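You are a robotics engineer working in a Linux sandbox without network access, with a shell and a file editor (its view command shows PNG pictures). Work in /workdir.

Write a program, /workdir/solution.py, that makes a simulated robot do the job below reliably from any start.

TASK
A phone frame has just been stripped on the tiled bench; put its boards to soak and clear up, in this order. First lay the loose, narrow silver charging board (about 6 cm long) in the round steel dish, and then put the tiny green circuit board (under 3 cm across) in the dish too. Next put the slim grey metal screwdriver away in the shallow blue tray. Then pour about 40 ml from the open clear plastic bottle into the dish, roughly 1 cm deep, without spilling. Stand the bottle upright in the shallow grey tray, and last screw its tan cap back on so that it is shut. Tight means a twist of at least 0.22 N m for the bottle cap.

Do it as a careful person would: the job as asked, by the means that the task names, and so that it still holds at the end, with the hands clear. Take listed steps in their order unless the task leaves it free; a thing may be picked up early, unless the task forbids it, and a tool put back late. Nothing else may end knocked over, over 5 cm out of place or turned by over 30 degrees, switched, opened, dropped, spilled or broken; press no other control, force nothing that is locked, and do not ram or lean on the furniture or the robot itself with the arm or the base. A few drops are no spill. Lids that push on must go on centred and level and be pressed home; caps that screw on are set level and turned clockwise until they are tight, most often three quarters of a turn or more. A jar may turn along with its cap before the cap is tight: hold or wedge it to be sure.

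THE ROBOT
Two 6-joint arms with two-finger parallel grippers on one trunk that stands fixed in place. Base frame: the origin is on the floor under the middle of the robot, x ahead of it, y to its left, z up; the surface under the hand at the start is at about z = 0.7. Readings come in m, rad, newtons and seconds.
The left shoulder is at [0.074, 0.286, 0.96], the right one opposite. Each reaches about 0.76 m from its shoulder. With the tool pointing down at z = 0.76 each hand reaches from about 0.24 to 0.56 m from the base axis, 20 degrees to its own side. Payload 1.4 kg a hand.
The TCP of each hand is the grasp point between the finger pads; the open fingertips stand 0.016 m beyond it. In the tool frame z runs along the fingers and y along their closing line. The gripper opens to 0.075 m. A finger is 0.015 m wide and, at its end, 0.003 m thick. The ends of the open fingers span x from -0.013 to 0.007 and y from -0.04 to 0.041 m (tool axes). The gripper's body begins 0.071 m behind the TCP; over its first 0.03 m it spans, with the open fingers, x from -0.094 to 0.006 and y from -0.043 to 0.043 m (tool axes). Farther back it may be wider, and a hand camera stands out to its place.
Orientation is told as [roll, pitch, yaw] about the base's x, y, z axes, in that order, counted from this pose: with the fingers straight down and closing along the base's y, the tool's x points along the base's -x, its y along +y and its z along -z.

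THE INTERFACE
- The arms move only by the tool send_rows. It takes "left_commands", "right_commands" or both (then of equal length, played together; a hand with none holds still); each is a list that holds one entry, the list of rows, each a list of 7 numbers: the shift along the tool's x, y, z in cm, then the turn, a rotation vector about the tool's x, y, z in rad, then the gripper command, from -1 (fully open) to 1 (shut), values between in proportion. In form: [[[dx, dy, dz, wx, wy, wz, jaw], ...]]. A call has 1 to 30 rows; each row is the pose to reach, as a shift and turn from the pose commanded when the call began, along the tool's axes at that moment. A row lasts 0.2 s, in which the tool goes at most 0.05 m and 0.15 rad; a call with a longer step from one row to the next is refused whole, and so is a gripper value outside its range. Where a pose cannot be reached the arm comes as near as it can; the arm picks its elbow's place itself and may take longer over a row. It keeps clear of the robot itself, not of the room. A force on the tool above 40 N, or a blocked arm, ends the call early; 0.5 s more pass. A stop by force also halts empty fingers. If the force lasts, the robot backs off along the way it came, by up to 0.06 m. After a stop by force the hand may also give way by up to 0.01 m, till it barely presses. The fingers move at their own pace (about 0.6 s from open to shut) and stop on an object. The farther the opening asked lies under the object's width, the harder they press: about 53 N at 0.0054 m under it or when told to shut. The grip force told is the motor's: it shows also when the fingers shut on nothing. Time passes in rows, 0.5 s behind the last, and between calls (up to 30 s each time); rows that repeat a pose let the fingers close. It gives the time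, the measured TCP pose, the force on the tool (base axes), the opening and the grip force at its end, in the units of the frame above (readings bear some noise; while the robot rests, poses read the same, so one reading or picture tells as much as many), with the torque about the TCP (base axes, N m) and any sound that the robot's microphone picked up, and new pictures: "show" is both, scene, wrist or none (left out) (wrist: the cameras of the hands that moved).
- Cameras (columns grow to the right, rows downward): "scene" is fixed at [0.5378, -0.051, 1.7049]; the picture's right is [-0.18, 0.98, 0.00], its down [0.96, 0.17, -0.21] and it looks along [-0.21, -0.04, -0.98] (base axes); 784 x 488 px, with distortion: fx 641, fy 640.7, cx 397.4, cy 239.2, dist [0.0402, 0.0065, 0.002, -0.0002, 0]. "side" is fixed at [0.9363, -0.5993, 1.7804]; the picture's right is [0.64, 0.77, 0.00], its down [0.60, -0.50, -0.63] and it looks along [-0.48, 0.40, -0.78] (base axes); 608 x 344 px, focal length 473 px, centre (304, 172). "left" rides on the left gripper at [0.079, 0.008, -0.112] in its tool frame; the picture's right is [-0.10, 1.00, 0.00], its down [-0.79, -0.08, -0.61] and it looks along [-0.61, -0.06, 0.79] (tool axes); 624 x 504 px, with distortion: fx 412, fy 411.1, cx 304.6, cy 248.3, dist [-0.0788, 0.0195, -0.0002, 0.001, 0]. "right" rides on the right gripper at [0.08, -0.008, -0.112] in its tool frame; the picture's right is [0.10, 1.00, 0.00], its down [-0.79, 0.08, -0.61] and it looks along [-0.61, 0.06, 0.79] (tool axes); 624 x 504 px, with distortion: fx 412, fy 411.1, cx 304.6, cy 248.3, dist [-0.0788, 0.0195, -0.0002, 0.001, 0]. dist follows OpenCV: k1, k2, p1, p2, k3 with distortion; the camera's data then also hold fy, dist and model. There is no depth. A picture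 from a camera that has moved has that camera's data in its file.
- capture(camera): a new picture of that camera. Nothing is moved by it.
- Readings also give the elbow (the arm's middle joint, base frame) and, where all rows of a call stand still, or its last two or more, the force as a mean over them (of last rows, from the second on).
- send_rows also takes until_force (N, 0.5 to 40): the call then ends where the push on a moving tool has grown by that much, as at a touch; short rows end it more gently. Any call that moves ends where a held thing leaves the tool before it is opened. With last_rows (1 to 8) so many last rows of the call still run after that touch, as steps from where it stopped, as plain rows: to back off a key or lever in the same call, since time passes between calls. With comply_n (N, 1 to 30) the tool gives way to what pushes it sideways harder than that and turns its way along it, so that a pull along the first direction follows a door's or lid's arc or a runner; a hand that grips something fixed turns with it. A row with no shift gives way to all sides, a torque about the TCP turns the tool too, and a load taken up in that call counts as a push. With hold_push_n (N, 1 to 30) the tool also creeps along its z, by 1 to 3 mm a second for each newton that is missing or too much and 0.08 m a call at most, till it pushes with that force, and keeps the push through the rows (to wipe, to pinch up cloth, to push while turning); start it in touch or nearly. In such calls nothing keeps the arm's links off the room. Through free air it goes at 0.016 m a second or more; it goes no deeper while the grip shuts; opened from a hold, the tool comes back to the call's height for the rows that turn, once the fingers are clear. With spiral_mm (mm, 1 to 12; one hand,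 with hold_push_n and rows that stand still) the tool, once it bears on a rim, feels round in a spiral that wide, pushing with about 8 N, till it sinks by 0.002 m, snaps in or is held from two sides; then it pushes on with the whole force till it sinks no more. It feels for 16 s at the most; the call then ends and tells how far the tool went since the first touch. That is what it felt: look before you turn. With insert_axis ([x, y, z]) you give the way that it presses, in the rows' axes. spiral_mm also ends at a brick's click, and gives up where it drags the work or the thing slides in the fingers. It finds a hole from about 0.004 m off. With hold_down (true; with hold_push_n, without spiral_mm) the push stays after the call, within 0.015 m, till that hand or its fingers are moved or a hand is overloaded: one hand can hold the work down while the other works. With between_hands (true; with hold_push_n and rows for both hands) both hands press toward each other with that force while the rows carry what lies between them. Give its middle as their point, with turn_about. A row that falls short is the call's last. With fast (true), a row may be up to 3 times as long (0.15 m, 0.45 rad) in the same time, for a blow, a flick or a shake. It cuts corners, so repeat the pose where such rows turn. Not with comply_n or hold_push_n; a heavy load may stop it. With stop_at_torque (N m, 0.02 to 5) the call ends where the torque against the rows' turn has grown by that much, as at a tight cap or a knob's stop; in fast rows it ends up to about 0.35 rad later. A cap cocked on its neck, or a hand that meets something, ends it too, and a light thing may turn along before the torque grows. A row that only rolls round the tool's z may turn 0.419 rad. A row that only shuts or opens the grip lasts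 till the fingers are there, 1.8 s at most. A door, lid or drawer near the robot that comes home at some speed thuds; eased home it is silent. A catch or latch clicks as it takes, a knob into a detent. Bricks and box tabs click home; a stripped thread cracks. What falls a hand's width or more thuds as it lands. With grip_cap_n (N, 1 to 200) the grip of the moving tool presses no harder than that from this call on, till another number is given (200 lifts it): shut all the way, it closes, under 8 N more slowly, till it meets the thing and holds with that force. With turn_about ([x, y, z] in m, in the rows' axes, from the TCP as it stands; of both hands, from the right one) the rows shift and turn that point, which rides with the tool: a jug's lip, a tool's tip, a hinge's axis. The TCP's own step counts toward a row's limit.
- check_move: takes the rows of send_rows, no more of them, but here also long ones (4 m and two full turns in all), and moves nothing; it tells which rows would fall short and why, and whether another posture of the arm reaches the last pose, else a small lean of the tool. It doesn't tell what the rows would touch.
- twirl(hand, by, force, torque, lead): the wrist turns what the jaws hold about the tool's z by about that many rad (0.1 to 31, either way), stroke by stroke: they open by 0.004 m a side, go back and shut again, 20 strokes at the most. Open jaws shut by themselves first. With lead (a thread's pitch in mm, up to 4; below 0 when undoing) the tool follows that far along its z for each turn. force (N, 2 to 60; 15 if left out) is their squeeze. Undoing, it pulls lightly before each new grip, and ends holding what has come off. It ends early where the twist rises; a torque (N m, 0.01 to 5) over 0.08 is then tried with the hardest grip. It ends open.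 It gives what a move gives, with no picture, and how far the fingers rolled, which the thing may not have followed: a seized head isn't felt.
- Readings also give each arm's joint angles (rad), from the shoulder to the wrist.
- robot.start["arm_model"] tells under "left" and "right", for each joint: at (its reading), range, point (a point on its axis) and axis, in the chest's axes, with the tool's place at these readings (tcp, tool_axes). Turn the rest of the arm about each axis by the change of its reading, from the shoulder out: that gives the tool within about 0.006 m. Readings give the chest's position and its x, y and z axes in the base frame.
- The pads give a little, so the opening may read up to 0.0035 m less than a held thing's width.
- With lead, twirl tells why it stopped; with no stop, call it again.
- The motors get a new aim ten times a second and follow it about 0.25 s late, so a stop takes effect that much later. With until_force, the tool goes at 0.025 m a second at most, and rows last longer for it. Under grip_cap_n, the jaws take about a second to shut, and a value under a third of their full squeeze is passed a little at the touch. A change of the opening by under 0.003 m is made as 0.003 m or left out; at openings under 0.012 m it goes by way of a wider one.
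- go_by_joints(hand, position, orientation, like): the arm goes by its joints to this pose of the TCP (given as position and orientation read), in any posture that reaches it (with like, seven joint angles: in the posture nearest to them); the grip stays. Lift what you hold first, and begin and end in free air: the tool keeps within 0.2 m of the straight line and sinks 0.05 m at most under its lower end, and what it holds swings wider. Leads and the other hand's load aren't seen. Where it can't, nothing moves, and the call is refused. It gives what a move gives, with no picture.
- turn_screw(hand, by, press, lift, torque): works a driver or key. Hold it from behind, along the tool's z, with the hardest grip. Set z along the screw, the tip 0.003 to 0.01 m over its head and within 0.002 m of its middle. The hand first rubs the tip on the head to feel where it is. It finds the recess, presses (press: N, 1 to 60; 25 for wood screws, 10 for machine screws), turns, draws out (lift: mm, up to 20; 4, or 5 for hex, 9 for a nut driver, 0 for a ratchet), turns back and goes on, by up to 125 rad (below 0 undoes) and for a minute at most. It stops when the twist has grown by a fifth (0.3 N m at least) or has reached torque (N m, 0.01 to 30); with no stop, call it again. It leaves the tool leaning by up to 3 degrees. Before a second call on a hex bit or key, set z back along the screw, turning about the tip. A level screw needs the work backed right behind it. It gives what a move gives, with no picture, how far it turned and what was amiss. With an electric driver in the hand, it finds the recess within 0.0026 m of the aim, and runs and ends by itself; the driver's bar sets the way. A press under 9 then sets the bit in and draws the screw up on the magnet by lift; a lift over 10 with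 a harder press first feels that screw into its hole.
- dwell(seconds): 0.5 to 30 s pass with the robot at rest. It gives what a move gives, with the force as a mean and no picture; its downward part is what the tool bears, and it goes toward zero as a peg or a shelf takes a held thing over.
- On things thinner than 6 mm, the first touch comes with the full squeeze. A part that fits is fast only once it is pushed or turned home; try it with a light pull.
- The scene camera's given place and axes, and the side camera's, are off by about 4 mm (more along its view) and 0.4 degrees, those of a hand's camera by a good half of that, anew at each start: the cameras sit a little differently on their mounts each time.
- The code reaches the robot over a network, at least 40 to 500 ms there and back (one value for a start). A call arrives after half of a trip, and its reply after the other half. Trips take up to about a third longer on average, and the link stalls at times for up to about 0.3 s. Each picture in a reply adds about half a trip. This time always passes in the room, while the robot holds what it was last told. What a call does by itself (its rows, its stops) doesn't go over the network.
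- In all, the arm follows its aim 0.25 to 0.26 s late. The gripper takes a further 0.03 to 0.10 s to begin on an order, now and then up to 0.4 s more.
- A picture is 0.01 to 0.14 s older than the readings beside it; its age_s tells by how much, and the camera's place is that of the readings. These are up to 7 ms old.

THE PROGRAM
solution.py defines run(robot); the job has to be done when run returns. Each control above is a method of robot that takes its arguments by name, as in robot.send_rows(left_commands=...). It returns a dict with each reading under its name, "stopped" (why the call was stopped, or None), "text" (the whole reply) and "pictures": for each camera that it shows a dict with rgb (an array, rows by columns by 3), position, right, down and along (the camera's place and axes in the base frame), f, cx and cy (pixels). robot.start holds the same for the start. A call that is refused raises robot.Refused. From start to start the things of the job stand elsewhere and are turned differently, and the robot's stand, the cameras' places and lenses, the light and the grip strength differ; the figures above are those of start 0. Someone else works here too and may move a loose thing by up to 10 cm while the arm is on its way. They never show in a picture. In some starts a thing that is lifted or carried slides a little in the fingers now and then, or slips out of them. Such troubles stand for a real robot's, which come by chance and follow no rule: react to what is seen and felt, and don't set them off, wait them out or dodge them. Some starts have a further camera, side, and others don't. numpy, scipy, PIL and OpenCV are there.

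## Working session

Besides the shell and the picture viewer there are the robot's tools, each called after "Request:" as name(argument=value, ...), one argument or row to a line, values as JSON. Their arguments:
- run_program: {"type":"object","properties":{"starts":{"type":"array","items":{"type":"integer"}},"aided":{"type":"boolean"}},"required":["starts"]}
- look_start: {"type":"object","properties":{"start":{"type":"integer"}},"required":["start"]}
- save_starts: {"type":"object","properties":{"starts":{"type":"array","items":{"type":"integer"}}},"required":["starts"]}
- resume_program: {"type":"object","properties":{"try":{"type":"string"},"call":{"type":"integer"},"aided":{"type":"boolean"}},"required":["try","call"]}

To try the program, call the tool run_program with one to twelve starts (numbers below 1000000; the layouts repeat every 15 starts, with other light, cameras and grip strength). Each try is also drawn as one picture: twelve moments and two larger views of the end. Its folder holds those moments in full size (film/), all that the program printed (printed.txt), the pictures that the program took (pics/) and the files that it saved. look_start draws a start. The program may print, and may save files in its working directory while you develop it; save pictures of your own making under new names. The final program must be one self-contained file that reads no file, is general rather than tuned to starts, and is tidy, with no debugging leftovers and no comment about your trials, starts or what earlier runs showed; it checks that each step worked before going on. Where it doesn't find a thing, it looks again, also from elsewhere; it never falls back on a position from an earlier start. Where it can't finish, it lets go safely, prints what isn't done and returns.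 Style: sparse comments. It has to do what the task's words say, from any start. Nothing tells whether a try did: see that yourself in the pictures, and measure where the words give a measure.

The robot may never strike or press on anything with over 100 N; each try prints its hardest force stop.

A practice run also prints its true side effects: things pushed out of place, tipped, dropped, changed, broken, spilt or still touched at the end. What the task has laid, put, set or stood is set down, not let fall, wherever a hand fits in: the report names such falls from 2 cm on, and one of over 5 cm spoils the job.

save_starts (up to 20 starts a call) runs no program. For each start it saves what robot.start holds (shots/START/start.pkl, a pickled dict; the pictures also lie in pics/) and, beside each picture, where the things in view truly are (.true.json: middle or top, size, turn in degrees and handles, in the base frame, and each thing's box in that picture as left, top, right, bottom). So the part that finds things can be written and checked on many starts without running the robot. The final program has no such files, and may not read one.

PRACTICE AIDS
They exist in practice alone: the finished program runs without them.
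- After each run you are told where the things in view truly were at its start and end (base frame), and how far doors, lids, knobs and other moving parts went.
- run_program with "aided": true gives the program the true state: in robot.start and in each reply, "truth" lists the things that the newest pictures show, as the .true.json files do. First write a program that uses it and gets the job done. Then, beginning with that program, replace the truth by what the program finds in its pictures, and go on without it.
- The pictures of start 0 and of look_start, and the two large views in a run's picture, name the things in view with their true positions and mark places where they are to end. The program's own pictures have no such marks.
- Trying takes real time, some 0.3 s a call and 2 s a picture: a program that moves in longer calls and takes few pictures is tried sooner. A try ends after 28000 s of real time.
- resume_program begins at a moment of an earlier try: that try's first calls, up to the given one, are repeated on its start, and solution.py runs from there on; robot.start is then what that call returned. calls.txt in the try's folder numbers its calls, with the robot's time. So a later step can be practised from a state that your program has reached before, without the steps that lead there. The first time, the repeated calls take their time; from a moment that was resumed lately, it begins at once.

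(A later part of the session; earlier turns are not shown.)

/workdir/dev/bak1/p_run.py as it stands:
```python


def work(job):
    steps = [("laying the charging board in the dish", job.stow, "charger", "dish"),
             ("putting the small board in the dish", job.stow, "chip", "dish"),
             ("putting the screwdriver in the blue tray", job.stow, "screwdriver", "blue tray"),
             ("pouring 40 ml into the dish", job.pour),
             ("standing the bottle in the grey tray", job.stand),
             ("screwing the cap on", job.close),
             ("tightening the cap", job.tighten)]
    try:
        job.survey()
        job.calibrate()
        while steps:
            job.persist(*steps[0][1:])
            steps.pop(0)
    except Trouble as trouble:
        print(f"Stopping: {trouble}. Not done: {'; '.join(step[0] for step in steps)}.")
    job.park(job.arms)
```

```bash
cd /workdir/dev; wc -l p_*.py; cat b.sh mk.sh; cat p_kin.py p_arm.py
```

```text
  157 p_arm.py
  146 p_cap.py
  134 p_eyes.py
  226 p_job.py
  132 p_kin.py
  142 p_plan.py
  239 p_pour.py
   22 p_run.py
  276 p_view.py
  165 p_world.py
 1639 total
#!/bin/bash
cd /workdir/dev; ./mk.sh p_kin.py p_arm.py p_view.py p_world.py p_plan.py p_eyes.py p_job.py p_pour.py p_cap.py p_run.py xrun.py ${1:-y5.py}; python -m pyflakes ../solution.py 2>/dev/null | head; python -c "import ast;ast.parse(open('../solution.py').read())"
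#!/bin/bash
cd /workdir/dev; cat "$@" > ../solution.py
"""Put two phone boards to soak, clear the screwdriver away, pour, and cap the bottle."""
import collections
import contextlib
import copy
import functools
import itertools

import cv2
import numpy as np
from scipy.ndimage import gaussian_filter1d, map_coordinates, median_filter
from scipy.spatial import KDTree
from scipy.spatial.transform import Rotation

HANDS = ("left", "right")
JOINTS = [0, 1, 3, 4, 5, 6]
BENCH = 0.70
UP = np.array([0.0, 0.0, 1.0])
DOWN_POSE = np.diag([-1.0, 1.0, -1.0])
FULL_OPENING = 0.075
rad, norm = np.radians, np.linalg.norm


class Trouble(Exception):
    pass


class Stopped(Trouble):
    pass


def turn(v):
    v = np.asarray(v, float)
    return Rotation.from_rotvec(v.reshape(-1, 3)).as_matrix().reshape(v.shape[:-1] + (3, 3))


def turn_about(axis, angle):
    return turn(np.multiply.outer(np.asarray(angle, float), axis))


def rotvec(R):
    return Rotation.from_matrix(R.reshape(-1, 3, 3)).as_rotvec().reshape(R.shape[:-1])


def flip(R):
    return np.swapaxes(R, -1, -2)


def grid(*axes):
    return [values.ravel() for values in np.meshgrid(*axes, indexing="ij")]


def heading(angle):
    return np.stack([np.cos(angle), np.sin(angle), 0 * angle], -1)


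def wrap(angle):
    return (angle + np.pi) % (2 * np.pi) - np.pi


def nearest_rotation(M):
    u, _, v = np.linalg.svd(M)
    return u @ v


def bearing(v):
    return np.arctan2(v[..., 1], v[..., 0])


def cheapest(cost, failure):
    if not np.isfinite(np.min(cost)):
        raise Trouble(failure)
    return np.argmin(cost)


def tool_axes(yaw, lean=0.0):
    """Fingers down, closing across the heading yaw, tips leaning toward that heading."""
    return turn_about(UP, yaw) @ turn_about([0, -1.0, 0], lean) @ DOWN_POSE


class Chain:
    """Forward and closed-form inverse kinematics of one arm."""

    def __init__(self, start, hand):
        model = start["arm_model"][hand]
        C, origin = np.array(start["chest axes"]).T, np.array(start["chest position"])
        self.zero = np.array(model["at"])[JOINTS]
        self.limits = np.array(model["range"])[JOINTS]
        self.axes = np.array(model["axis"])[JOINTS] @ C.T
        self.axes /= norm(self.axes, axis=1)[:, None]
        self.points = np.array(model["point"])[JOINTS] @ C.T + origin
        self.tcp = C @ model["tcp"] + origin
        self.frame = nearest_rotation(C @ np.array(model["tool_axes"]).T)
        self.level = np.array([0, 0, np.pi / 2, 0, np.pi / 2, 0])
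        p, R, A, P = self.forward(self.level)
        self.base, self.level_frame = P[0] * [1, 1, 0], R
        self.signs = np.sign([A[0, 2], 1, 1, 1, A[4, 2], A[5, 0]])
        wrist = np.array([P[4, 0], P[5, 1], P[5, 2]])
        self.wrist = R.T @ (wrist - p)
        self.shoulder = complex(P[1, 0] - P[0, 0], P[1, 2])
        self.upper, self.fore = (complex(*(P[i + 1] - P[i])[::2]) for i in (1, 2))
        self.link = wrist[0] - P[3, 0]

    def forward(self, q):
        """Tool place and axes, joint axes and points on them, for any stack of joint angles."""
        turns = np.moveaxis(turn(self.axes * (q - self.zero)[..., None]), -3, 0)
        R, t, A, P = np.eye(3) + 0 * turns[0], 0, [], []
        for axis, point, r in zip(self.axes, self.points, turns):
            A.append(R @ axis)
            P.append(R @ point + t)
            R = R @ r
            t = P[-1] - R @ point
        return R @ self.tcp + t, R @ self.frame, np.stack(A, -2), np.stack(P, -2)

    def slack(self, q):
        return np.minimum(q - self.limits[:, 0], self.limits[:, 1] - q).min(-1)

    def inverse(self, p, R):
        """Joints for any stack of poses, and how far they stay from their limits (rad)."""
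        w = p + R @ self.wrist - self.base
        swing = bearing(w)
        M = turn_about(UP, -swing) @ R @ self.level_frame.T
        pitch = np.arctan2(-M[..., 2, 0], M[..., 0, 0])
        side = np.arcsin(np.clip(M[..., 1, 0], -1, 1))
        roll = np.arctan2(-M[..., 1, 2], M[..., 1, 1])
        d = np.hypot(w[..., 0], w[..., 1]) + 1j * w[..., 2] - self.link * np.exp(-1j * pitch) - self.shoulder
        a, b = abs(self.upper), abs(self.fore)
        cos = (abs(d) ** 2 - a * a - b * b) / (2 * a * b)
        bend = np.arccos(np.clip(cos, -1, 1))
        q2 = wrap(np.angle(self.upper) - np.angle(d) + np.angle(a + b * np.exp(-1j * bend)))
        q3 = bend + np.angle(self.fore) - np.angle(self.upper)
        q = np.stack([swing, q2, q3, wrap(pitch - q2 - q3), side, roll], -1) * self.signs + self.level
        return q, np.minimum(self.slack(q), np.where(cos < 1, bend - 0.3, 0.7 - cos))


class Arm(Chain):
    """An arm whose true joints differ from their readings, and whose joints stick."""

    WEIGHTS = np.triu(np.ones((6, 5)), -1) * [1.5, 1.0, 0.45, 0.4, 0.7] * 9.8
    STIFFNESS = np.array([80.0, 80, 80, 10, 10, 10])
    PLAY = rad(0.18)
    # Joint offsets, sag under load, twist of the camera's mount, shift of the base.
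    USUAL_FAULTS = np.r_[np.zeros(6), rad([0, 0, 0.1, 0.65, 0.65, 0]), np.zeros(6)]
    FAULT_SPREAD = np.r_[rad([0.5, 0.8, 1, 3, 1.5, 2.5, 0.01, 0.04, 0.1, 0.3, 0.4, 0.2, 0.3, 0.3, 0.3]), [0.006] * 3]

    def __init__(self, robot, hand):
        super().__init__(robot.start, hand)
        self.robot, self.hand, self.faults = robot, hand, self.USUAL_FAULTS.copy()
        self.offset, self.sag, self.twist, self.stray = np.split(self.faults, [6, 12, 15])
        self.push, self.play, self.jaw, self.q, self.hold = 0.0, 0.0, -1.0, None, None
        self.read(robot.start)
        self.aim = self.q.copy()
        (p, R, A, P), picture = self.forward(self.q), robot.start["pictures"][hand]
        self.home = np.cross(A, p - P).T
        self.eye = self.told_eye = R.T @ (picture["position"] - p)
        self.lens = nearest_rotation(R.T @ np.column_stack([picture["right"], picture["down"], picture["along"]]))

    def read(self, state):
        self.state = state
        R = Rotation.from_euler("xyz", self.value("orientation")).as_matrix() @ DOWN_POSE
        q, fine = self.value("joint angles")[JOINTS], self.inverse(self.value("position"), R)[0]
        q = (q + fine) / 2 if abs(fine - q).max() < 0.006 else q
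        if self.q is not None:
            self.play = float(np.clip(self.play + (q[0] - self.q[0]) / self.PLAY, -1, 1))
        self.q = q

    def value(self, name):
        return np.array(self.state[f"{self.hand}_{name}"])

    @property
    def width(self):
        return float(self.value("grip_width"))

    @property
    def holds(self):
        return bool(self.hold) and self.width > 0.004 and self.value("grasp_force") > 3

    def is_near(self, p, R):
        here, frame = self.pose()
        return norm(here - p) < 0.012 and norm(rotvec(frame @ R.T)) < 0.25

    def load(self, q):
        """Rough gravity torque on each joint."""
        p, R, A, P = self.forward(q)
        hand = (p + R @ [-0.03, 0, -0.09])[..., None, :]
        centres = np.concatenate([(P[..., 1:4, :] + P[..., 2:5, :]) / 2, P[..., 5:, :], hand], -2)
        return (A * np.cross(UP, self.WEIGHTS @ centres - self.WEIGHTS.sum(1)[:, None] * P)).sum(-1)

    def error(self, q, play=0.0):
        return self.offset + self.sag * self.load(q) - np.eye(6)[0] * self.PLAY * play

    @property
    def shift(self):
        """Readings are nearly right about position at the first pose, whatever the offsets."""
        return self.stray - self.home @ self.offset

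    def pose(self, q=None):
        p, R = self.forward(self.q + self.error(self.q, self.play) if q is None else q + self.error(q))[:2]
        return p + self.shift, R

    def reach(self, p, R):
        """The readings at which the tool truly has these poses, and the room left to the limits."""
        true, margin = self.inverse(p - self.shift, R)
        q = true - self.error(true - self.offset)
        return q, np.minimum(margin, self.slack(q))

    def solve(self, p, R):
        q, margin = self.reach(p, R)
        if margin < -0.03:
            raise Trouble(f"the {self.hand} arm cannot reach {np.round(p, 3)}")
        q[0] += self.PLAY * np.clip(self.play + (q[0] + self.PLAY * self.play - self.q[0]) / self.PLAY * 3, -1, 1)
        return np.clip(q, self.limits[:, 0] + 0.015, self.limits[:, 1] - 0.015)

    def friction(self, q):
        return rad([0.2, 0.14, 0.2, 0.28, 0.24, 0.26] + abs(self.load(q)) * [0, 0.055, 0.03, 0.03, 0, 0])

    def spring(self, q, push):
        """How far past q the soft joints are commanded to press down with this force."""
        p, _, A, P = self.forward(q)
        return np.cross(A, p - P) @ UP * -push / self.STIFFNESS

    def rows(self, aims):
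        (p0, R0), (p, R) = self.forward(self.aim)[:2], self.forward(np.array(aims))[:2]
        return np.c_[(p - p0) @ R0 * 100, rotvec(R0.T @ R), np.full(len(p), self.jaw)].tolist()

    def is_hindered(self, path):
        return "other arm" in self.robot.check_move(**{self.hand + "_commands": [self.rows(path)]})["text"]

    def send(self, rows, **options):
        try:
            self.read(self.robot.send_rows(**{self.hand + "_commands": [rows]}, **options))
        except self.robot.Refused as refusal:
            raise Stopped(f"a move of the {self.hand} arm was refused: {refusal}") from None
        stop = self.state["stopped"] or "out of reach" in self.state["text"] and "out of reach"
        if stop:
            self.aim, self.push = self.q.copy(), 0.0
            raise Stopped(f"the {self.hand} arm was stopped: {stop}")

    def follow(self, path, push=0.0, **options):
        """Run through joint positions, commanding each joint ahead by its friction."""
        touch = push or self.push
        pushes = np.minimum(np.arange(1, len(path) + 1) / min(len(path), 4), 1) * (push - self.push) + self.push
        for first in range(0, len(path), 28):
            begin, last, aims, band = self.q, self.q.copy(), [], self.friction(self.q)
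            lead = np.clip(self.aim - self.q - self.spring(self.q, self.push), -band, band)
            for q, force in zip(path[first:first + 28], pushes[first:]):
                moves = abs(q - last) > rad(0.06)
                lead = np.where(moves, np.sign(q - last) * self.friction(q), lead)
                last = np.where(moves, q, last)
                aim = np.clip(q + lead + self.spring(q, force), self.limits[:, 0] + 0.005, self.limits[:, 1] - 0.005)
                aims.append(aim)
            # A stop on torque takes its axis from the first row.
            self.send([[0, 0, 0, 0, 0, 0.02, self.jaw]] * ("stop_at_torque" in options) + self.rows(aims + [aim]), **options)
            self.push, band, travel = force, self.friction(self.q), self.q - begin
            slid = (abs(travel) > rad(0.25)) & (travel * lead > 0)
            self.aim = aim if touch or self.hold else self.q + np.where(slid, lead, np.clip(aim - self.q, -band, band))

    def glide(self, corners, pace=1.0):
        """Go by joints through the corners, starting and ending gently."""
        fine = np.vstack([np.linspace(a, b, 20) for a, b in zip([self.q, *corners], corners)])
        p, R = self.forward(fine)[:2]
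        steps = np.maximum(norm(np.diff(p, axis=0), axis=1) / 0.035, norm(rotvec(R[1:] @ flip(R[:-1])), axis=1) / 0.115)
        way = np.r_[0, np.cumsum(steps + 1e-9)] / pace
        speeds = np.minimum(np.arange(1, way[-1] + 4), np.arange(1, way[-1] + 4)[::-1]).clip(0, 3)
        self.follow(np.column_stack([np.interp(speeds.cumsum() / speeds.sum() * way[-1], way, joint) for joint in fine.T]))

    def line(self, p, R, step=0.02, swing=0.1, about=np.zeros(3), **options):
        p0, R0 = self.pose()
        w, a, b = rotvec(R @ R0.T), p0 + R0 @ about, p + R @ about
        n = int(max(norm(p - p0) / step, norm(w) / swing)) + 1
        frames = [(f, turn(w * f) @ R0) for f in np.arange(1, n + 1) / n]
        self.follow([self.solve(a + (b - a) * f - M @ about, M) for f, M in frames], **options)

    def settle(self, p, R, tolerance=0.001, tries=4):
        for _ in range(tries):
            here, frame = self.pose()
            if norm(here - p) < tolerance and norm(rotvec(frame @ R.T)) < tolerance * 8:
                break
            self.line(p, R)

    def land(self, p, R, push):
        """Come down till the fingertips touch, and only then press, since pressing in the air drifts sideways."""
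        self.line(p + UP * 0.007, R, step=0.012)
        self.settle(p + UP * 0.007, R, 0.0015, 3)
        self.line(p - UP * 0.002, R, step=0.002)
        self.follow([self.solve(p - UP * 0.002, R)] * 4, push=push)

    def grip(self, width, rows=3, **options):
        self.jaw = float(np.clip(1 - 2 * width / FULL_OPENING, -1, 1))
        self.send([[0, 0, 0, 0, 0, 0, self.jaw]] * rows, **options)
```

```bash
cd /workdir/dev; cat p_cap.py p_run.py
```

```text
CAP_GRASP, TORQUE = 0.152, 0.4
# The cap's way onto the neck: outward and up from the mouth (mm), tilt (degrees), and mm a row.
HOOK = [(-4, 8, 27, 20), (-4, 8, 27, 20), (-4, -3, 27, 2), (5, -3, 27, 1), (5, -8, 0, 1), (0, -13, 0, 2)]


class Capper(Pourer):
    """Runs the cap on with one hand, and tightens it while the other hand holds the bottle."""

    def __init__(self, robot):
        super().__init__(robot)
        self.misses = 0

    def places(self, arm, name, home):
        if home != "bottle":
            return super().places(arm, name, home)
        feet = self.things[home].foot[None]
        return feet + UP * (LIP[2] + 0.008), bearing(feet - arm.base), np.zeros(1), self.capping_strain(arm, feet)

    def on_axis(self, arm, point, roll, grasp=np.zeros(3)):
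        """The tool's pose that puts the grasp, a point in its own frame, there."""
        R = tool_axes(bearing(point - arm.base) + roll)
        return point - R @ grasp, R

    def sight_cap(self, arm):
        """Picture the held cap over the bottle, and note where it sits in the fingers."""
        view = self.shoot(arm)
        foot = view.tcp + view.axes @ arm.hold.foot
        cap = Thing("cap", foot * [1, 1, 0], foot[2])
        if refine([view], cap, (12, 8, 4, 2.5), 0.002) >= 18:
            arm.hold.foot = (cap.foot - view.tcp) @ view.axes * [1, 0, 1]
        return view

    def seat_cap(self, arm):
        """Line the cap up by two views at right angles, hook its tilted rim over the neck, and level it."""
        mouth, views = self.things["bottle"].foot + UP * LIP[2], []
        self.go(arm, *self.on_axis(arm, mouth + UP * 0.025, ROLLS[2], arm.hold.foot))
        mouth = self.look_at_bottle([self.sight_cap(arm)], 0.03) + UP * LIP[2]
        for roll in (ROLLS[2], ROLLS[0]):
            arm.line(*self.on_axis(arm, mouth + UP * 0.008, roll, arm.hold.foot))
            views.append(self.sight_cap(arm))
        mouth, grasp = self.look_at_bottle(views, 0.01) + UP * LIP[2], arm.hold.foot
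        yaw, aim = bearing(mouth - arm.base), mouth + self.random.normal(size=3) * [1, 1, 0] * min(self.misses, 3) * 0.0006
        for out, up, tilt, step in HOOK:
            R = turn_about(heading(yaw - np.pi / 2), rad(tilt)) @ tool_axes(yaw + ROLLS[0])
            arm.line(aim + (heading(yaw) * out + UP * up) / 1000 - R @ grasp, R, step / 1000, 0.035, grasp)
        if arm.pose()[0][2] - grasp[2] > mouth[2] - 0.008:
            self.misses += 1
            raise Trouble("the cap does not go over the neck")
        return mouth

    def twist(self, arm, centre, first, last, grasp=np.zeros(3), step=0.08, **options):
        rolls = np.linspace(first, last, int(abs(last - first) / step) + 2)[1:]
        arm.follow([arm.solve(*self.on_axis(arm, centre, roll, grasp)) for roll in rolls], **options)

    def leave_cap(self, arm):
        arm.follow([arm.q] * 4)
        arm.grip(0.05)
        p, R = arm.pose()
        arm.line(p + HOVER, R, step=0.008)

    def close(self):
        """Put the cap on and run it down its thread."""
        if not self.holder():
            if "cap" in self.finished:
                return True
            self.survey()
        if arm := self.fetch("cap", "bottle"):
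            self.finished.discard("cap")
            mouth = self.seat_cap(arm)
            self.finished.add("cap")
            arm.follow([arm.q] * 4, push=8)
            (p, R), grasp = arm.pose(), arm.hold.foot
            self.twist(arm, p + R @ grasp, ROLLS[0], ROLLS[-1], grasp, push=8)
            if arm.pose()[0][2] - grasp[2] > mouth[2] - 0.012:
                self.twist(arm, p + R @ grasp, ROLLS[-1], ROLLS[0], grasp, push=3)
                raise Trouble("the cap does not run down its thread")
            arm.hold = None
            self.leave_cap(arm)
            return True

    def choose_hands(self, foot):
        """The arm that turns the cap with its range of roll, and the pose in which the other one holds the bottle."""
        best, rolls = (np.inf,), rad(np.arange(105, -106, -7.5))
        for arm in self.arms:
            other, top = self.other(arm), foot + UP * CAP_GRASP
            p, R = np.tile(top, (len(rolls), 1)), tool_axes(bearing(top - arm.base) + rolls)
            free = np.isfinite(self.strain(arm, p, R, hand_balls(0.05), ["bottle"]))
            hands = top + hand_balls(0.05)[:, :3] @ flip(R)
            yaw, lean, height = grid(bearing(foot - other.base) + rad(np.arange(-60, 61, 10)), rad([65, 70, 75]), [0.075, 0.085, 0.095])
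            R = tool_axes(yaw, lean)
            p = foot + UP * height[:, None] - R[:, :, 2] * 0.004
            cost = self.strain(other, p, R, hand_balls(FULL_OPENING), ["bottle"], [0, -R[:, :, 2] * BACK_OFF])
            for k in np.flatnonzero(cost < np.inf):
                gaps = (self.distance_to(other, hands, [other.solve(p[k], R[k])]) - hand_balls(0.05)[:, 3]).min(1)
                clear = np.flatnonzero(free & (gaps > 0.008))
                stroke = max(np.split(clear, np.flatnonzero(np.diff(clear) > 1) + 1), key=len)
                if len(stroke) > 3 and (total := cost[k] + 8 / len(stroke)) < best[0]:
                    best = total, arm, rolls[stroke[[0, -1]]], p[k], R[k]
        return best

    def tighten(self):
        """One hand holds the bottle while the other turns the cap till it resists."""
        self.park(self.arms)
        self.things["bottle"].capped = True
        cost, *plan = self.choose_hands(self.things["bottle"].foot)
        cheapest(cost, "the hands cannot get at bottle and cap together")
        arm, (first, last), p, R = plan
        other, grasp, arm.jaw = self.other(arm), p - self.things["bottle"].foot, -0.5
        self.go(arm, *self.on_axis(arm, self.things["bottle"].foot + UP * CAP_GRASP + HOVER, first))
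        top = self.look_at_bottle([self.shoot(arm)], 0.03) + UP * CAP_GRASP
        arm.line(*self.on_axis(arm, top, first), step=0.008)
        self.claims = {arm: []}
        self.clasp(other, self.things["bottle"].foot + grasp, R, just_seen=True)
        tight = False
        for _ in range(int(rad(500) / (first - last))):
            arm.settle(*self.on_axis(arm, top, first))
            arm.grip(0, rows=4, grip_cap_n=200)
            if not 0.027 < arm.width < 0.035:
                break
            if tight := self.resists(arm, top, first, last):
                break
            arm.grip(0.05)
            self.twist(arm, top, last, first)
        arm.grip(0.05)
        self.unclasp(other)
        self.leave_cap(arm)
        self.claims = {}
        self.look_at_bottle([self.shoot(arm)], 0.01)
        return tight

    def resists(self, arm, top, roll, last):
        """Turn the gripped cap; it counts as tight when it stops the hand twice at nearly the same place."""
        stops = 0
        while roll > last:
            try:
                self.twist(arm, top, roll, last, stop_at_torque=TORQUE)
                return False
            except Stopped as stop:
                if "torque" not in str(stop):
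                    raise
            begun, roll = roll, wrap(bearing(-arm.pose()[1][:, 0]) - bearing(top - arm.base))
            if stops and begun - roll < rad(20):
                return True
            stops += 1


def run(robot):
    job = Capper(robot)
    steps = [("finding the things", job.calibrate),
             ("laying the charging board in the dish", job.stow, "charger", "dish"),
             ("putting the small board in the dish", job.stow, "chip", "dish"),
             ("putting the screwdriver in the blue tray", job.stow, "screwdriver", "blue tray"),
             ("pouring 40 ml into the dish", job.pour),
             ("standing the bottle in the grey tray", job.stand),
             ("screwing the cap on", job.close),
             ("tightening the cap", job.tighten)]
    try:
        while steps:
            job.persist(*steps[0][1:])
            steps.pop(0)
    except Trouble as trouble:
        print(f"Stopping: {trouble}. Not done: {'; '.join(step[0] for step in steps)}.")
        with contextlib.suppress(Trouble):
            job.put_back()
    with contextlib.suppress(Trouble):
        job.park(job.arms)
```

```bash
cd /workdir/dev; cat p_job.py
```

```text
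# Spots to pinch a thing at are x, y, heading in degrees, width and cost. The chip is too thin for a leaning hand,
# and the fingers stop just under its width, since a harder pinch can shoot it away.
Grip = collections.namedtuple("Grip", "opening shut force leans spots")
LEANS = range(-32, 44, 4)
GRIPS = {"charger": Grip(0.034, 0, 25, LEANS, [(0, 0, 0, 0.016, 0)]),
         "chip": Grip(0.043, 0.0185, 200, [0], [(0.011, 0, angle, 0.0235, abs(angle + 7) / 20) for angle in (-13, -7, -1)]),
         "screwdriver": Grip(0.028, 0, 25, LEANS, [(-0.002, 0, 0, 0.008, 0)]),
         "cap": Grip(0.054, 0, 200, [0], [(0, 0, angle, 0.032, 0) for angle in range(0, 180, 20)])}
FLOORS = {"dish": 0.004, "blue tray": 0.002, "grey tray": 0.002}
CARRY = UP * 0.04


class Tidier(Eyes):
    """Carries small things to where they belong."""

    def places(self, arm, name, home):
        """Foot, yaw, tilt and cost of each way to lay the thing in its home."""
        box = self.things[home]
        spots = [np.linspace(-0.03, 0.03, 3) * (home != "dish")] * 2
        x, y, yaw, tilt = grid(*map(np.unique, spots), rad(np.arange(0, 360, 10)), rad(range(-30, 31, 10) if name == "chip" else [0]))
        lift = FLOORS[home] + 0.0015 + (name == "chip") * (0.005 + 0.014 * abs(tilt))
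        return box.carry(np.c_[x, y, lift]), yaw, tilt, 10 * np.hypot(x, y) + 2 * tilt ** 2

    def waysides(self, home):
        """Free spots between the arms, from which the one nearer to the home could take over."""
        x, y = grid(self.front + np.arange(0.05, 0.3, 0.02), np.arange(-0.2, 0.21, 0.02))
        feet = np.c_[x, y, 0 * x + BENCH]
        near, far = sorted((arm.base + UP * BENCH for arm in self.arms), key=lambda base: norm(base - self.things[home].foot))
        free = np.all([thing.distance(feet) > 0.04 for thing in self.things.values()], 0) & (norm(feet - far, axis=1) < 0.54)
        cost = np.where(free, 20 * abs(norm(feet - near, axis=1) - 0.36), np.inf)
        spot, yaw = grid(np.argsort(cost)[:40], rad(np.arange(0, 360, 20)))
        return feet[spot] + UP * 0.0015, yaw, 0 * yaw, cost[spot] + abs(np.sin(yaw - bearing(feet[spot] - near)))

    def choose_place(self, arm, hold, width, feet, yaw, tilt, cost):
        p, R = hold.tool(feet, turn_about(UP, yaw) @ turn_about(hold.axes[1], tilt))
        balls = np.vstack([hand_balls(round(width + 0.009, 3)), hold.balls])
        lift = CARRY / 2 if hold.name == "cap" else CARRY
        cost = cost + self.strain(arm, p, R, balls, [hold.name], [0, lift / 2, lift])
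        cost = cost + 0.1 * norm(arm.reach(p, R)[0] - arm.q, axis=1)
        return cost.min(), p[cost.argmin()], R[cost.argmin()]

    def choose_grip(self, thing, places):
        """The cost, arm, tool pose and width of the easiest pinch from which one of the places is in reach."""
        grip = GRIPS[thing.name]
        kind, half_turn, lean = grid(range(len(grip.spots)), [0, np.pi], rad(grip.leans))
        x, y, angle, width, extra = np.array(grip.spots, float)[kind].T
        R = tool_axes(thing.pose[2] + rad(angle) + half_turn, lean)
        p, best = thing.carry(np.c_[x, y, 0 * x]) - fingertips(R, lean), (np.inf,)
        # A fingertip that sinks beyond the bench's front catches on it.
        extra[p[:, 0] - abs(R[:, 0, 1]) * grip.opening / 2 < self.front + 0.005] = np.inf
        for arm, goals in zip(self.arms, places):
            cost = self.strain(arm, p, R, hand_balls(grip.opening), [thing.name]) + 4 * lean ** 2 + extra
            cost += 0.3 * norm(arm.reach(p + HOVER, R)[0] - arm.q, axis=1)
            for k in np.argsort(cost):
                if cost[k] < best[0]:
                    total = cost[k] + self.choose_place(arm, Hold(thing, p[k], R[k]), width[k], *goals)[0]
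                    best = (total, arm, p[k], R[k], width[k]) if total < best[0] else best
        return best

    def best_grip(self, thing, home):
        best = self.choose_grip(thing, [self.places(arm, thing.name, home) for arm in self.arms])
        if len(best) == 1:
            cost, *rest = self.choose_grip(thing, [self.waysides(home)] * 2)
            return cost + 5, *rest
        return best

    def drag(self, name, home):
        """Slide a thing that no hand can pinch to a better spot, under the closed fingertips."""
        thing, ways = self.things[name], []
        others = [other for other in self.things.values() if other is not thing]
        for shift in np.vstack([heading(rad(np.arange(0, 360, 30))) * length for length in (0.05, 0.1)]):
            swept = np.linspace(0, shift, 8)[:, None] + thing.carry(thing.shape.points)
            gaps = np.min([other.distance(swept) for other in others], (0, 2))
            if gaps.min() >= min(gaps[0], 0.005) and swept[-1, :, 0].min() > self.front + 0.02:
                cost = min(self.best_grip(thing.shifted(shift), home)[0], 20) + 60 * norm(shift)
                ways.append((cost + 20 * norm(thing.foot + shift - self.things[home].foot) - 20 * gaps[-1], shift))
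        yaw, lean = grid(rad(np.arange(0, 360, 15)), rad(LEANS))
        R = tool_axes(yaw, lean)
        p, costs = thing.foot + UP * thing.shape.top - fingertips(R, lean), [np.inf]
        for _, shift in sorted(ways, key=lambda way: way[0]):
            shifts = [0, HOVER, shift / 2, shift, shift + HOVER]
            costs = [self.strain(arm, p, R, hand_balls(0), [name], shifts) + lean ** 2 for arm in self.arms]
            if np.isfinite(costs).any():
                break
        side, k = divmod(cheapest(np.ravel(costs), f"no hand can get at the {name}"), len(p))
        arm, p, R = self.arms[side], p[k], R[k]
        arm.jaw = -0.2
        self.go(arm, p + HOVER, R)
        p = p - thing.foot + self.look(arm, name).foot
        arm.grip(0, grip_cap_n=15)
        arm.land(p, R, 3)
        p[2] = arm.pose()[0][2]
        arm.line(p + shift, R, step=0.004, push=3)
        arm.line(p + shift + HOVER, R, step=0.006)

    def pick(self, name, home):
        """The arm that has picked the thing up; None if it had to be dragged first."""
        grip = GRIPS[name]
        for looks in range(5):
            _, *best = self.best_grip(self.things[name], home)
            if not best:
                return self.drag(name, home)
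            arm, p, R, width = best
            if looks and arm.is_near(p + HOVER, R):
                break
            arm.jaw = 1 - 2 * grip.opening / FULL_OPENING
            self.go(arm, p + HOVER, R)
            self.look(arm, name)
        else:
            raise Trouble(f"the {name} does not hold still")
        arm.land(p, R, 3)
        arm.grip(grip.shut, rows=5, grip_cap_n=grip.force)
        if abs(arm.width - width) > 0.0035 or arm.value("grasp_force") < 6:
            self.doubts += [self.things[name]] * (name != "chip")
            raise Trouble(f"the {name} is not between the fingers")
        arm.hold = Hold(self.things.pop(name), p, R)
        self.lifted.add(name)
        self.released.discard(name)
        arm.line(p + CARRY, R, step=0.006)
        return arm

    def fetch(self, name, home):
        """The arm that holds the thing and reaches its home; None if it has only been brought nearer."""
        arm = self.holder()
        if not arm:
            self.find(name)
            arm = self.pick(name, home)
        if not arm or np.isfinite(self.choose_place(arm, arm.hold, arm.width, *self.places(arm, name, home))[0]):
            return arm
        cost, p, R = self.choose_place(arm, arm.hold, arm.width, *self.waysides(home))
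        cheapest(cost, f"there is no place in reach for the {name}")
        self.go(arm, p + CARRY, R)
        self.set_down(arm, p, R)

    def put(self, arm, home):
        for looks in range(5):
            cost, p, R = self.choose_place(arm, arm.hold, arm.width, *self.places(arm, arm.hold.name, home))
            cheapest(cost, f"the {home} is out of reach")
            if looks and arm.is_near(p + CARRY, R):
                return self.set_down(arm, p, R)
            self.go(arm, p + CARRY, R)
            self.look(arm, home)
        raise Trouble(f"the {home} does not hold still")

    def set_down(self, arm, p, R):
        arm.settle(p + UP * 0.032, R, 0.0015, 3)
        arm.line(p, R, step=0.005)
        arm.grip(max(arm.width + 0.012, 0.019))
        arm.hold = None
        arm.line(p + HOVER, R, step=0.008)

    def holder(self):
        return next((arm for arm in self.arms if arm.hold), None)

    def recover(self):
        """After a mishap: let empty fingers open, and draw back from the bench and the bottle."""
        self.claims = {}
        for arm in self.arms:
            if arm in self.parked:
                continue
            if not arm.holds:
                arm.hold = None
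                with contextlib.suppress(Trouble):
                    arm.grip(min(arm.width + 0.012, FULL_OPENING), grip_cap_n=200)
            back = CARRY if arm.hold else -0.045 * arm.pose()[1][:, 2]
            for shift in (back, back, CARRY, [0.02, 0, 0], CARRY):
                (p, R), bottle = arm.pose(), self.things.get("bottle")
                if p[2] < BENCH + 0.045 or bottle and bottle.distance(p) < 0.035:
                    with contextlib.suppress(Trouble):
                        arm.line(p + shift, R, step=0.008)

    def put_back(self):
        """Set down what is held where it was taken."""
        if arm := self.holder():
            p, R = arm.hold.taken
            self.go(arm, p + UP * 0.015, R)
            arm.line(p, R, step=0.003)
            self.things[arm.hold.name], arm.hold = arm.hold.thing, None
            self.recover()

    def persist(self, step, *arguments, tries=14):
        """Repeat a step till it reports success."""
        for _ in range(tries):
            try:
                if step(*arguments):
                    return
            except (Trouble, LookupError, ValueError) as trouble:
                print(f"Trying again: {trouble}.")
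                self.recover()
        raise Trouble("it would not work after several tries")

    def stow(self, name, home):
        """One try at getting the thing into its home; tells whether it is seen to lie there."""
        if not self.holder():
            self.need(home)
            if name not in self.lifted:
                self.before = self.interior(home)
            elif self.lies_in(name, home):
                self.finished.add(name)
                self.things.pop(name, None)
                return True
        if arm := self.fetch(name, home):
            self.put(arm, home)
            self.released.add(name)

    def lies_in(self, name, home):
        """Two of three signs will do: it was let go there, something new shows there, it shows nowhere else."""
        change = self.interior(home) - self.before
        change = cv2.GaussianBlur(norm(change - np.median(change, (0, 1)), axis=2), (0, 0), 1.5)
        shows = (change > 0.12).sum() * 1e-6 > 0.25 * cv2.contourArea(np.float32(SHAPES[name].outline))
        return sum([name in self.released, shows, name not in self.things]) >= 2

    def interior(self, home):
        """The floor of a dish or tray in the last overhead picture, in cells of a millimetre."""
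        box = self.things[home]
        half = box.shape.outline.max(0) - 0.01
        x, y = np.meshgrid(*(np.arange(-size, size, 0.001) for size in half))
        cells = self.latest.sample(self.latest.project(box.carry(np.dstack([x, y, 0 * x + 0.005]))))
        return cells * (bool(box.shape.period) | (np.hypot(x, y) < half[0]))[..., None]


def fingertips(R, lean):
    """The way from the TCP to where the leaning fingertips touch the bench."""
    return R[..., 0] * np.clip(0.02 * lean, -0.004, 0.004)[:, None] + R[..., 2] * 0.016
```

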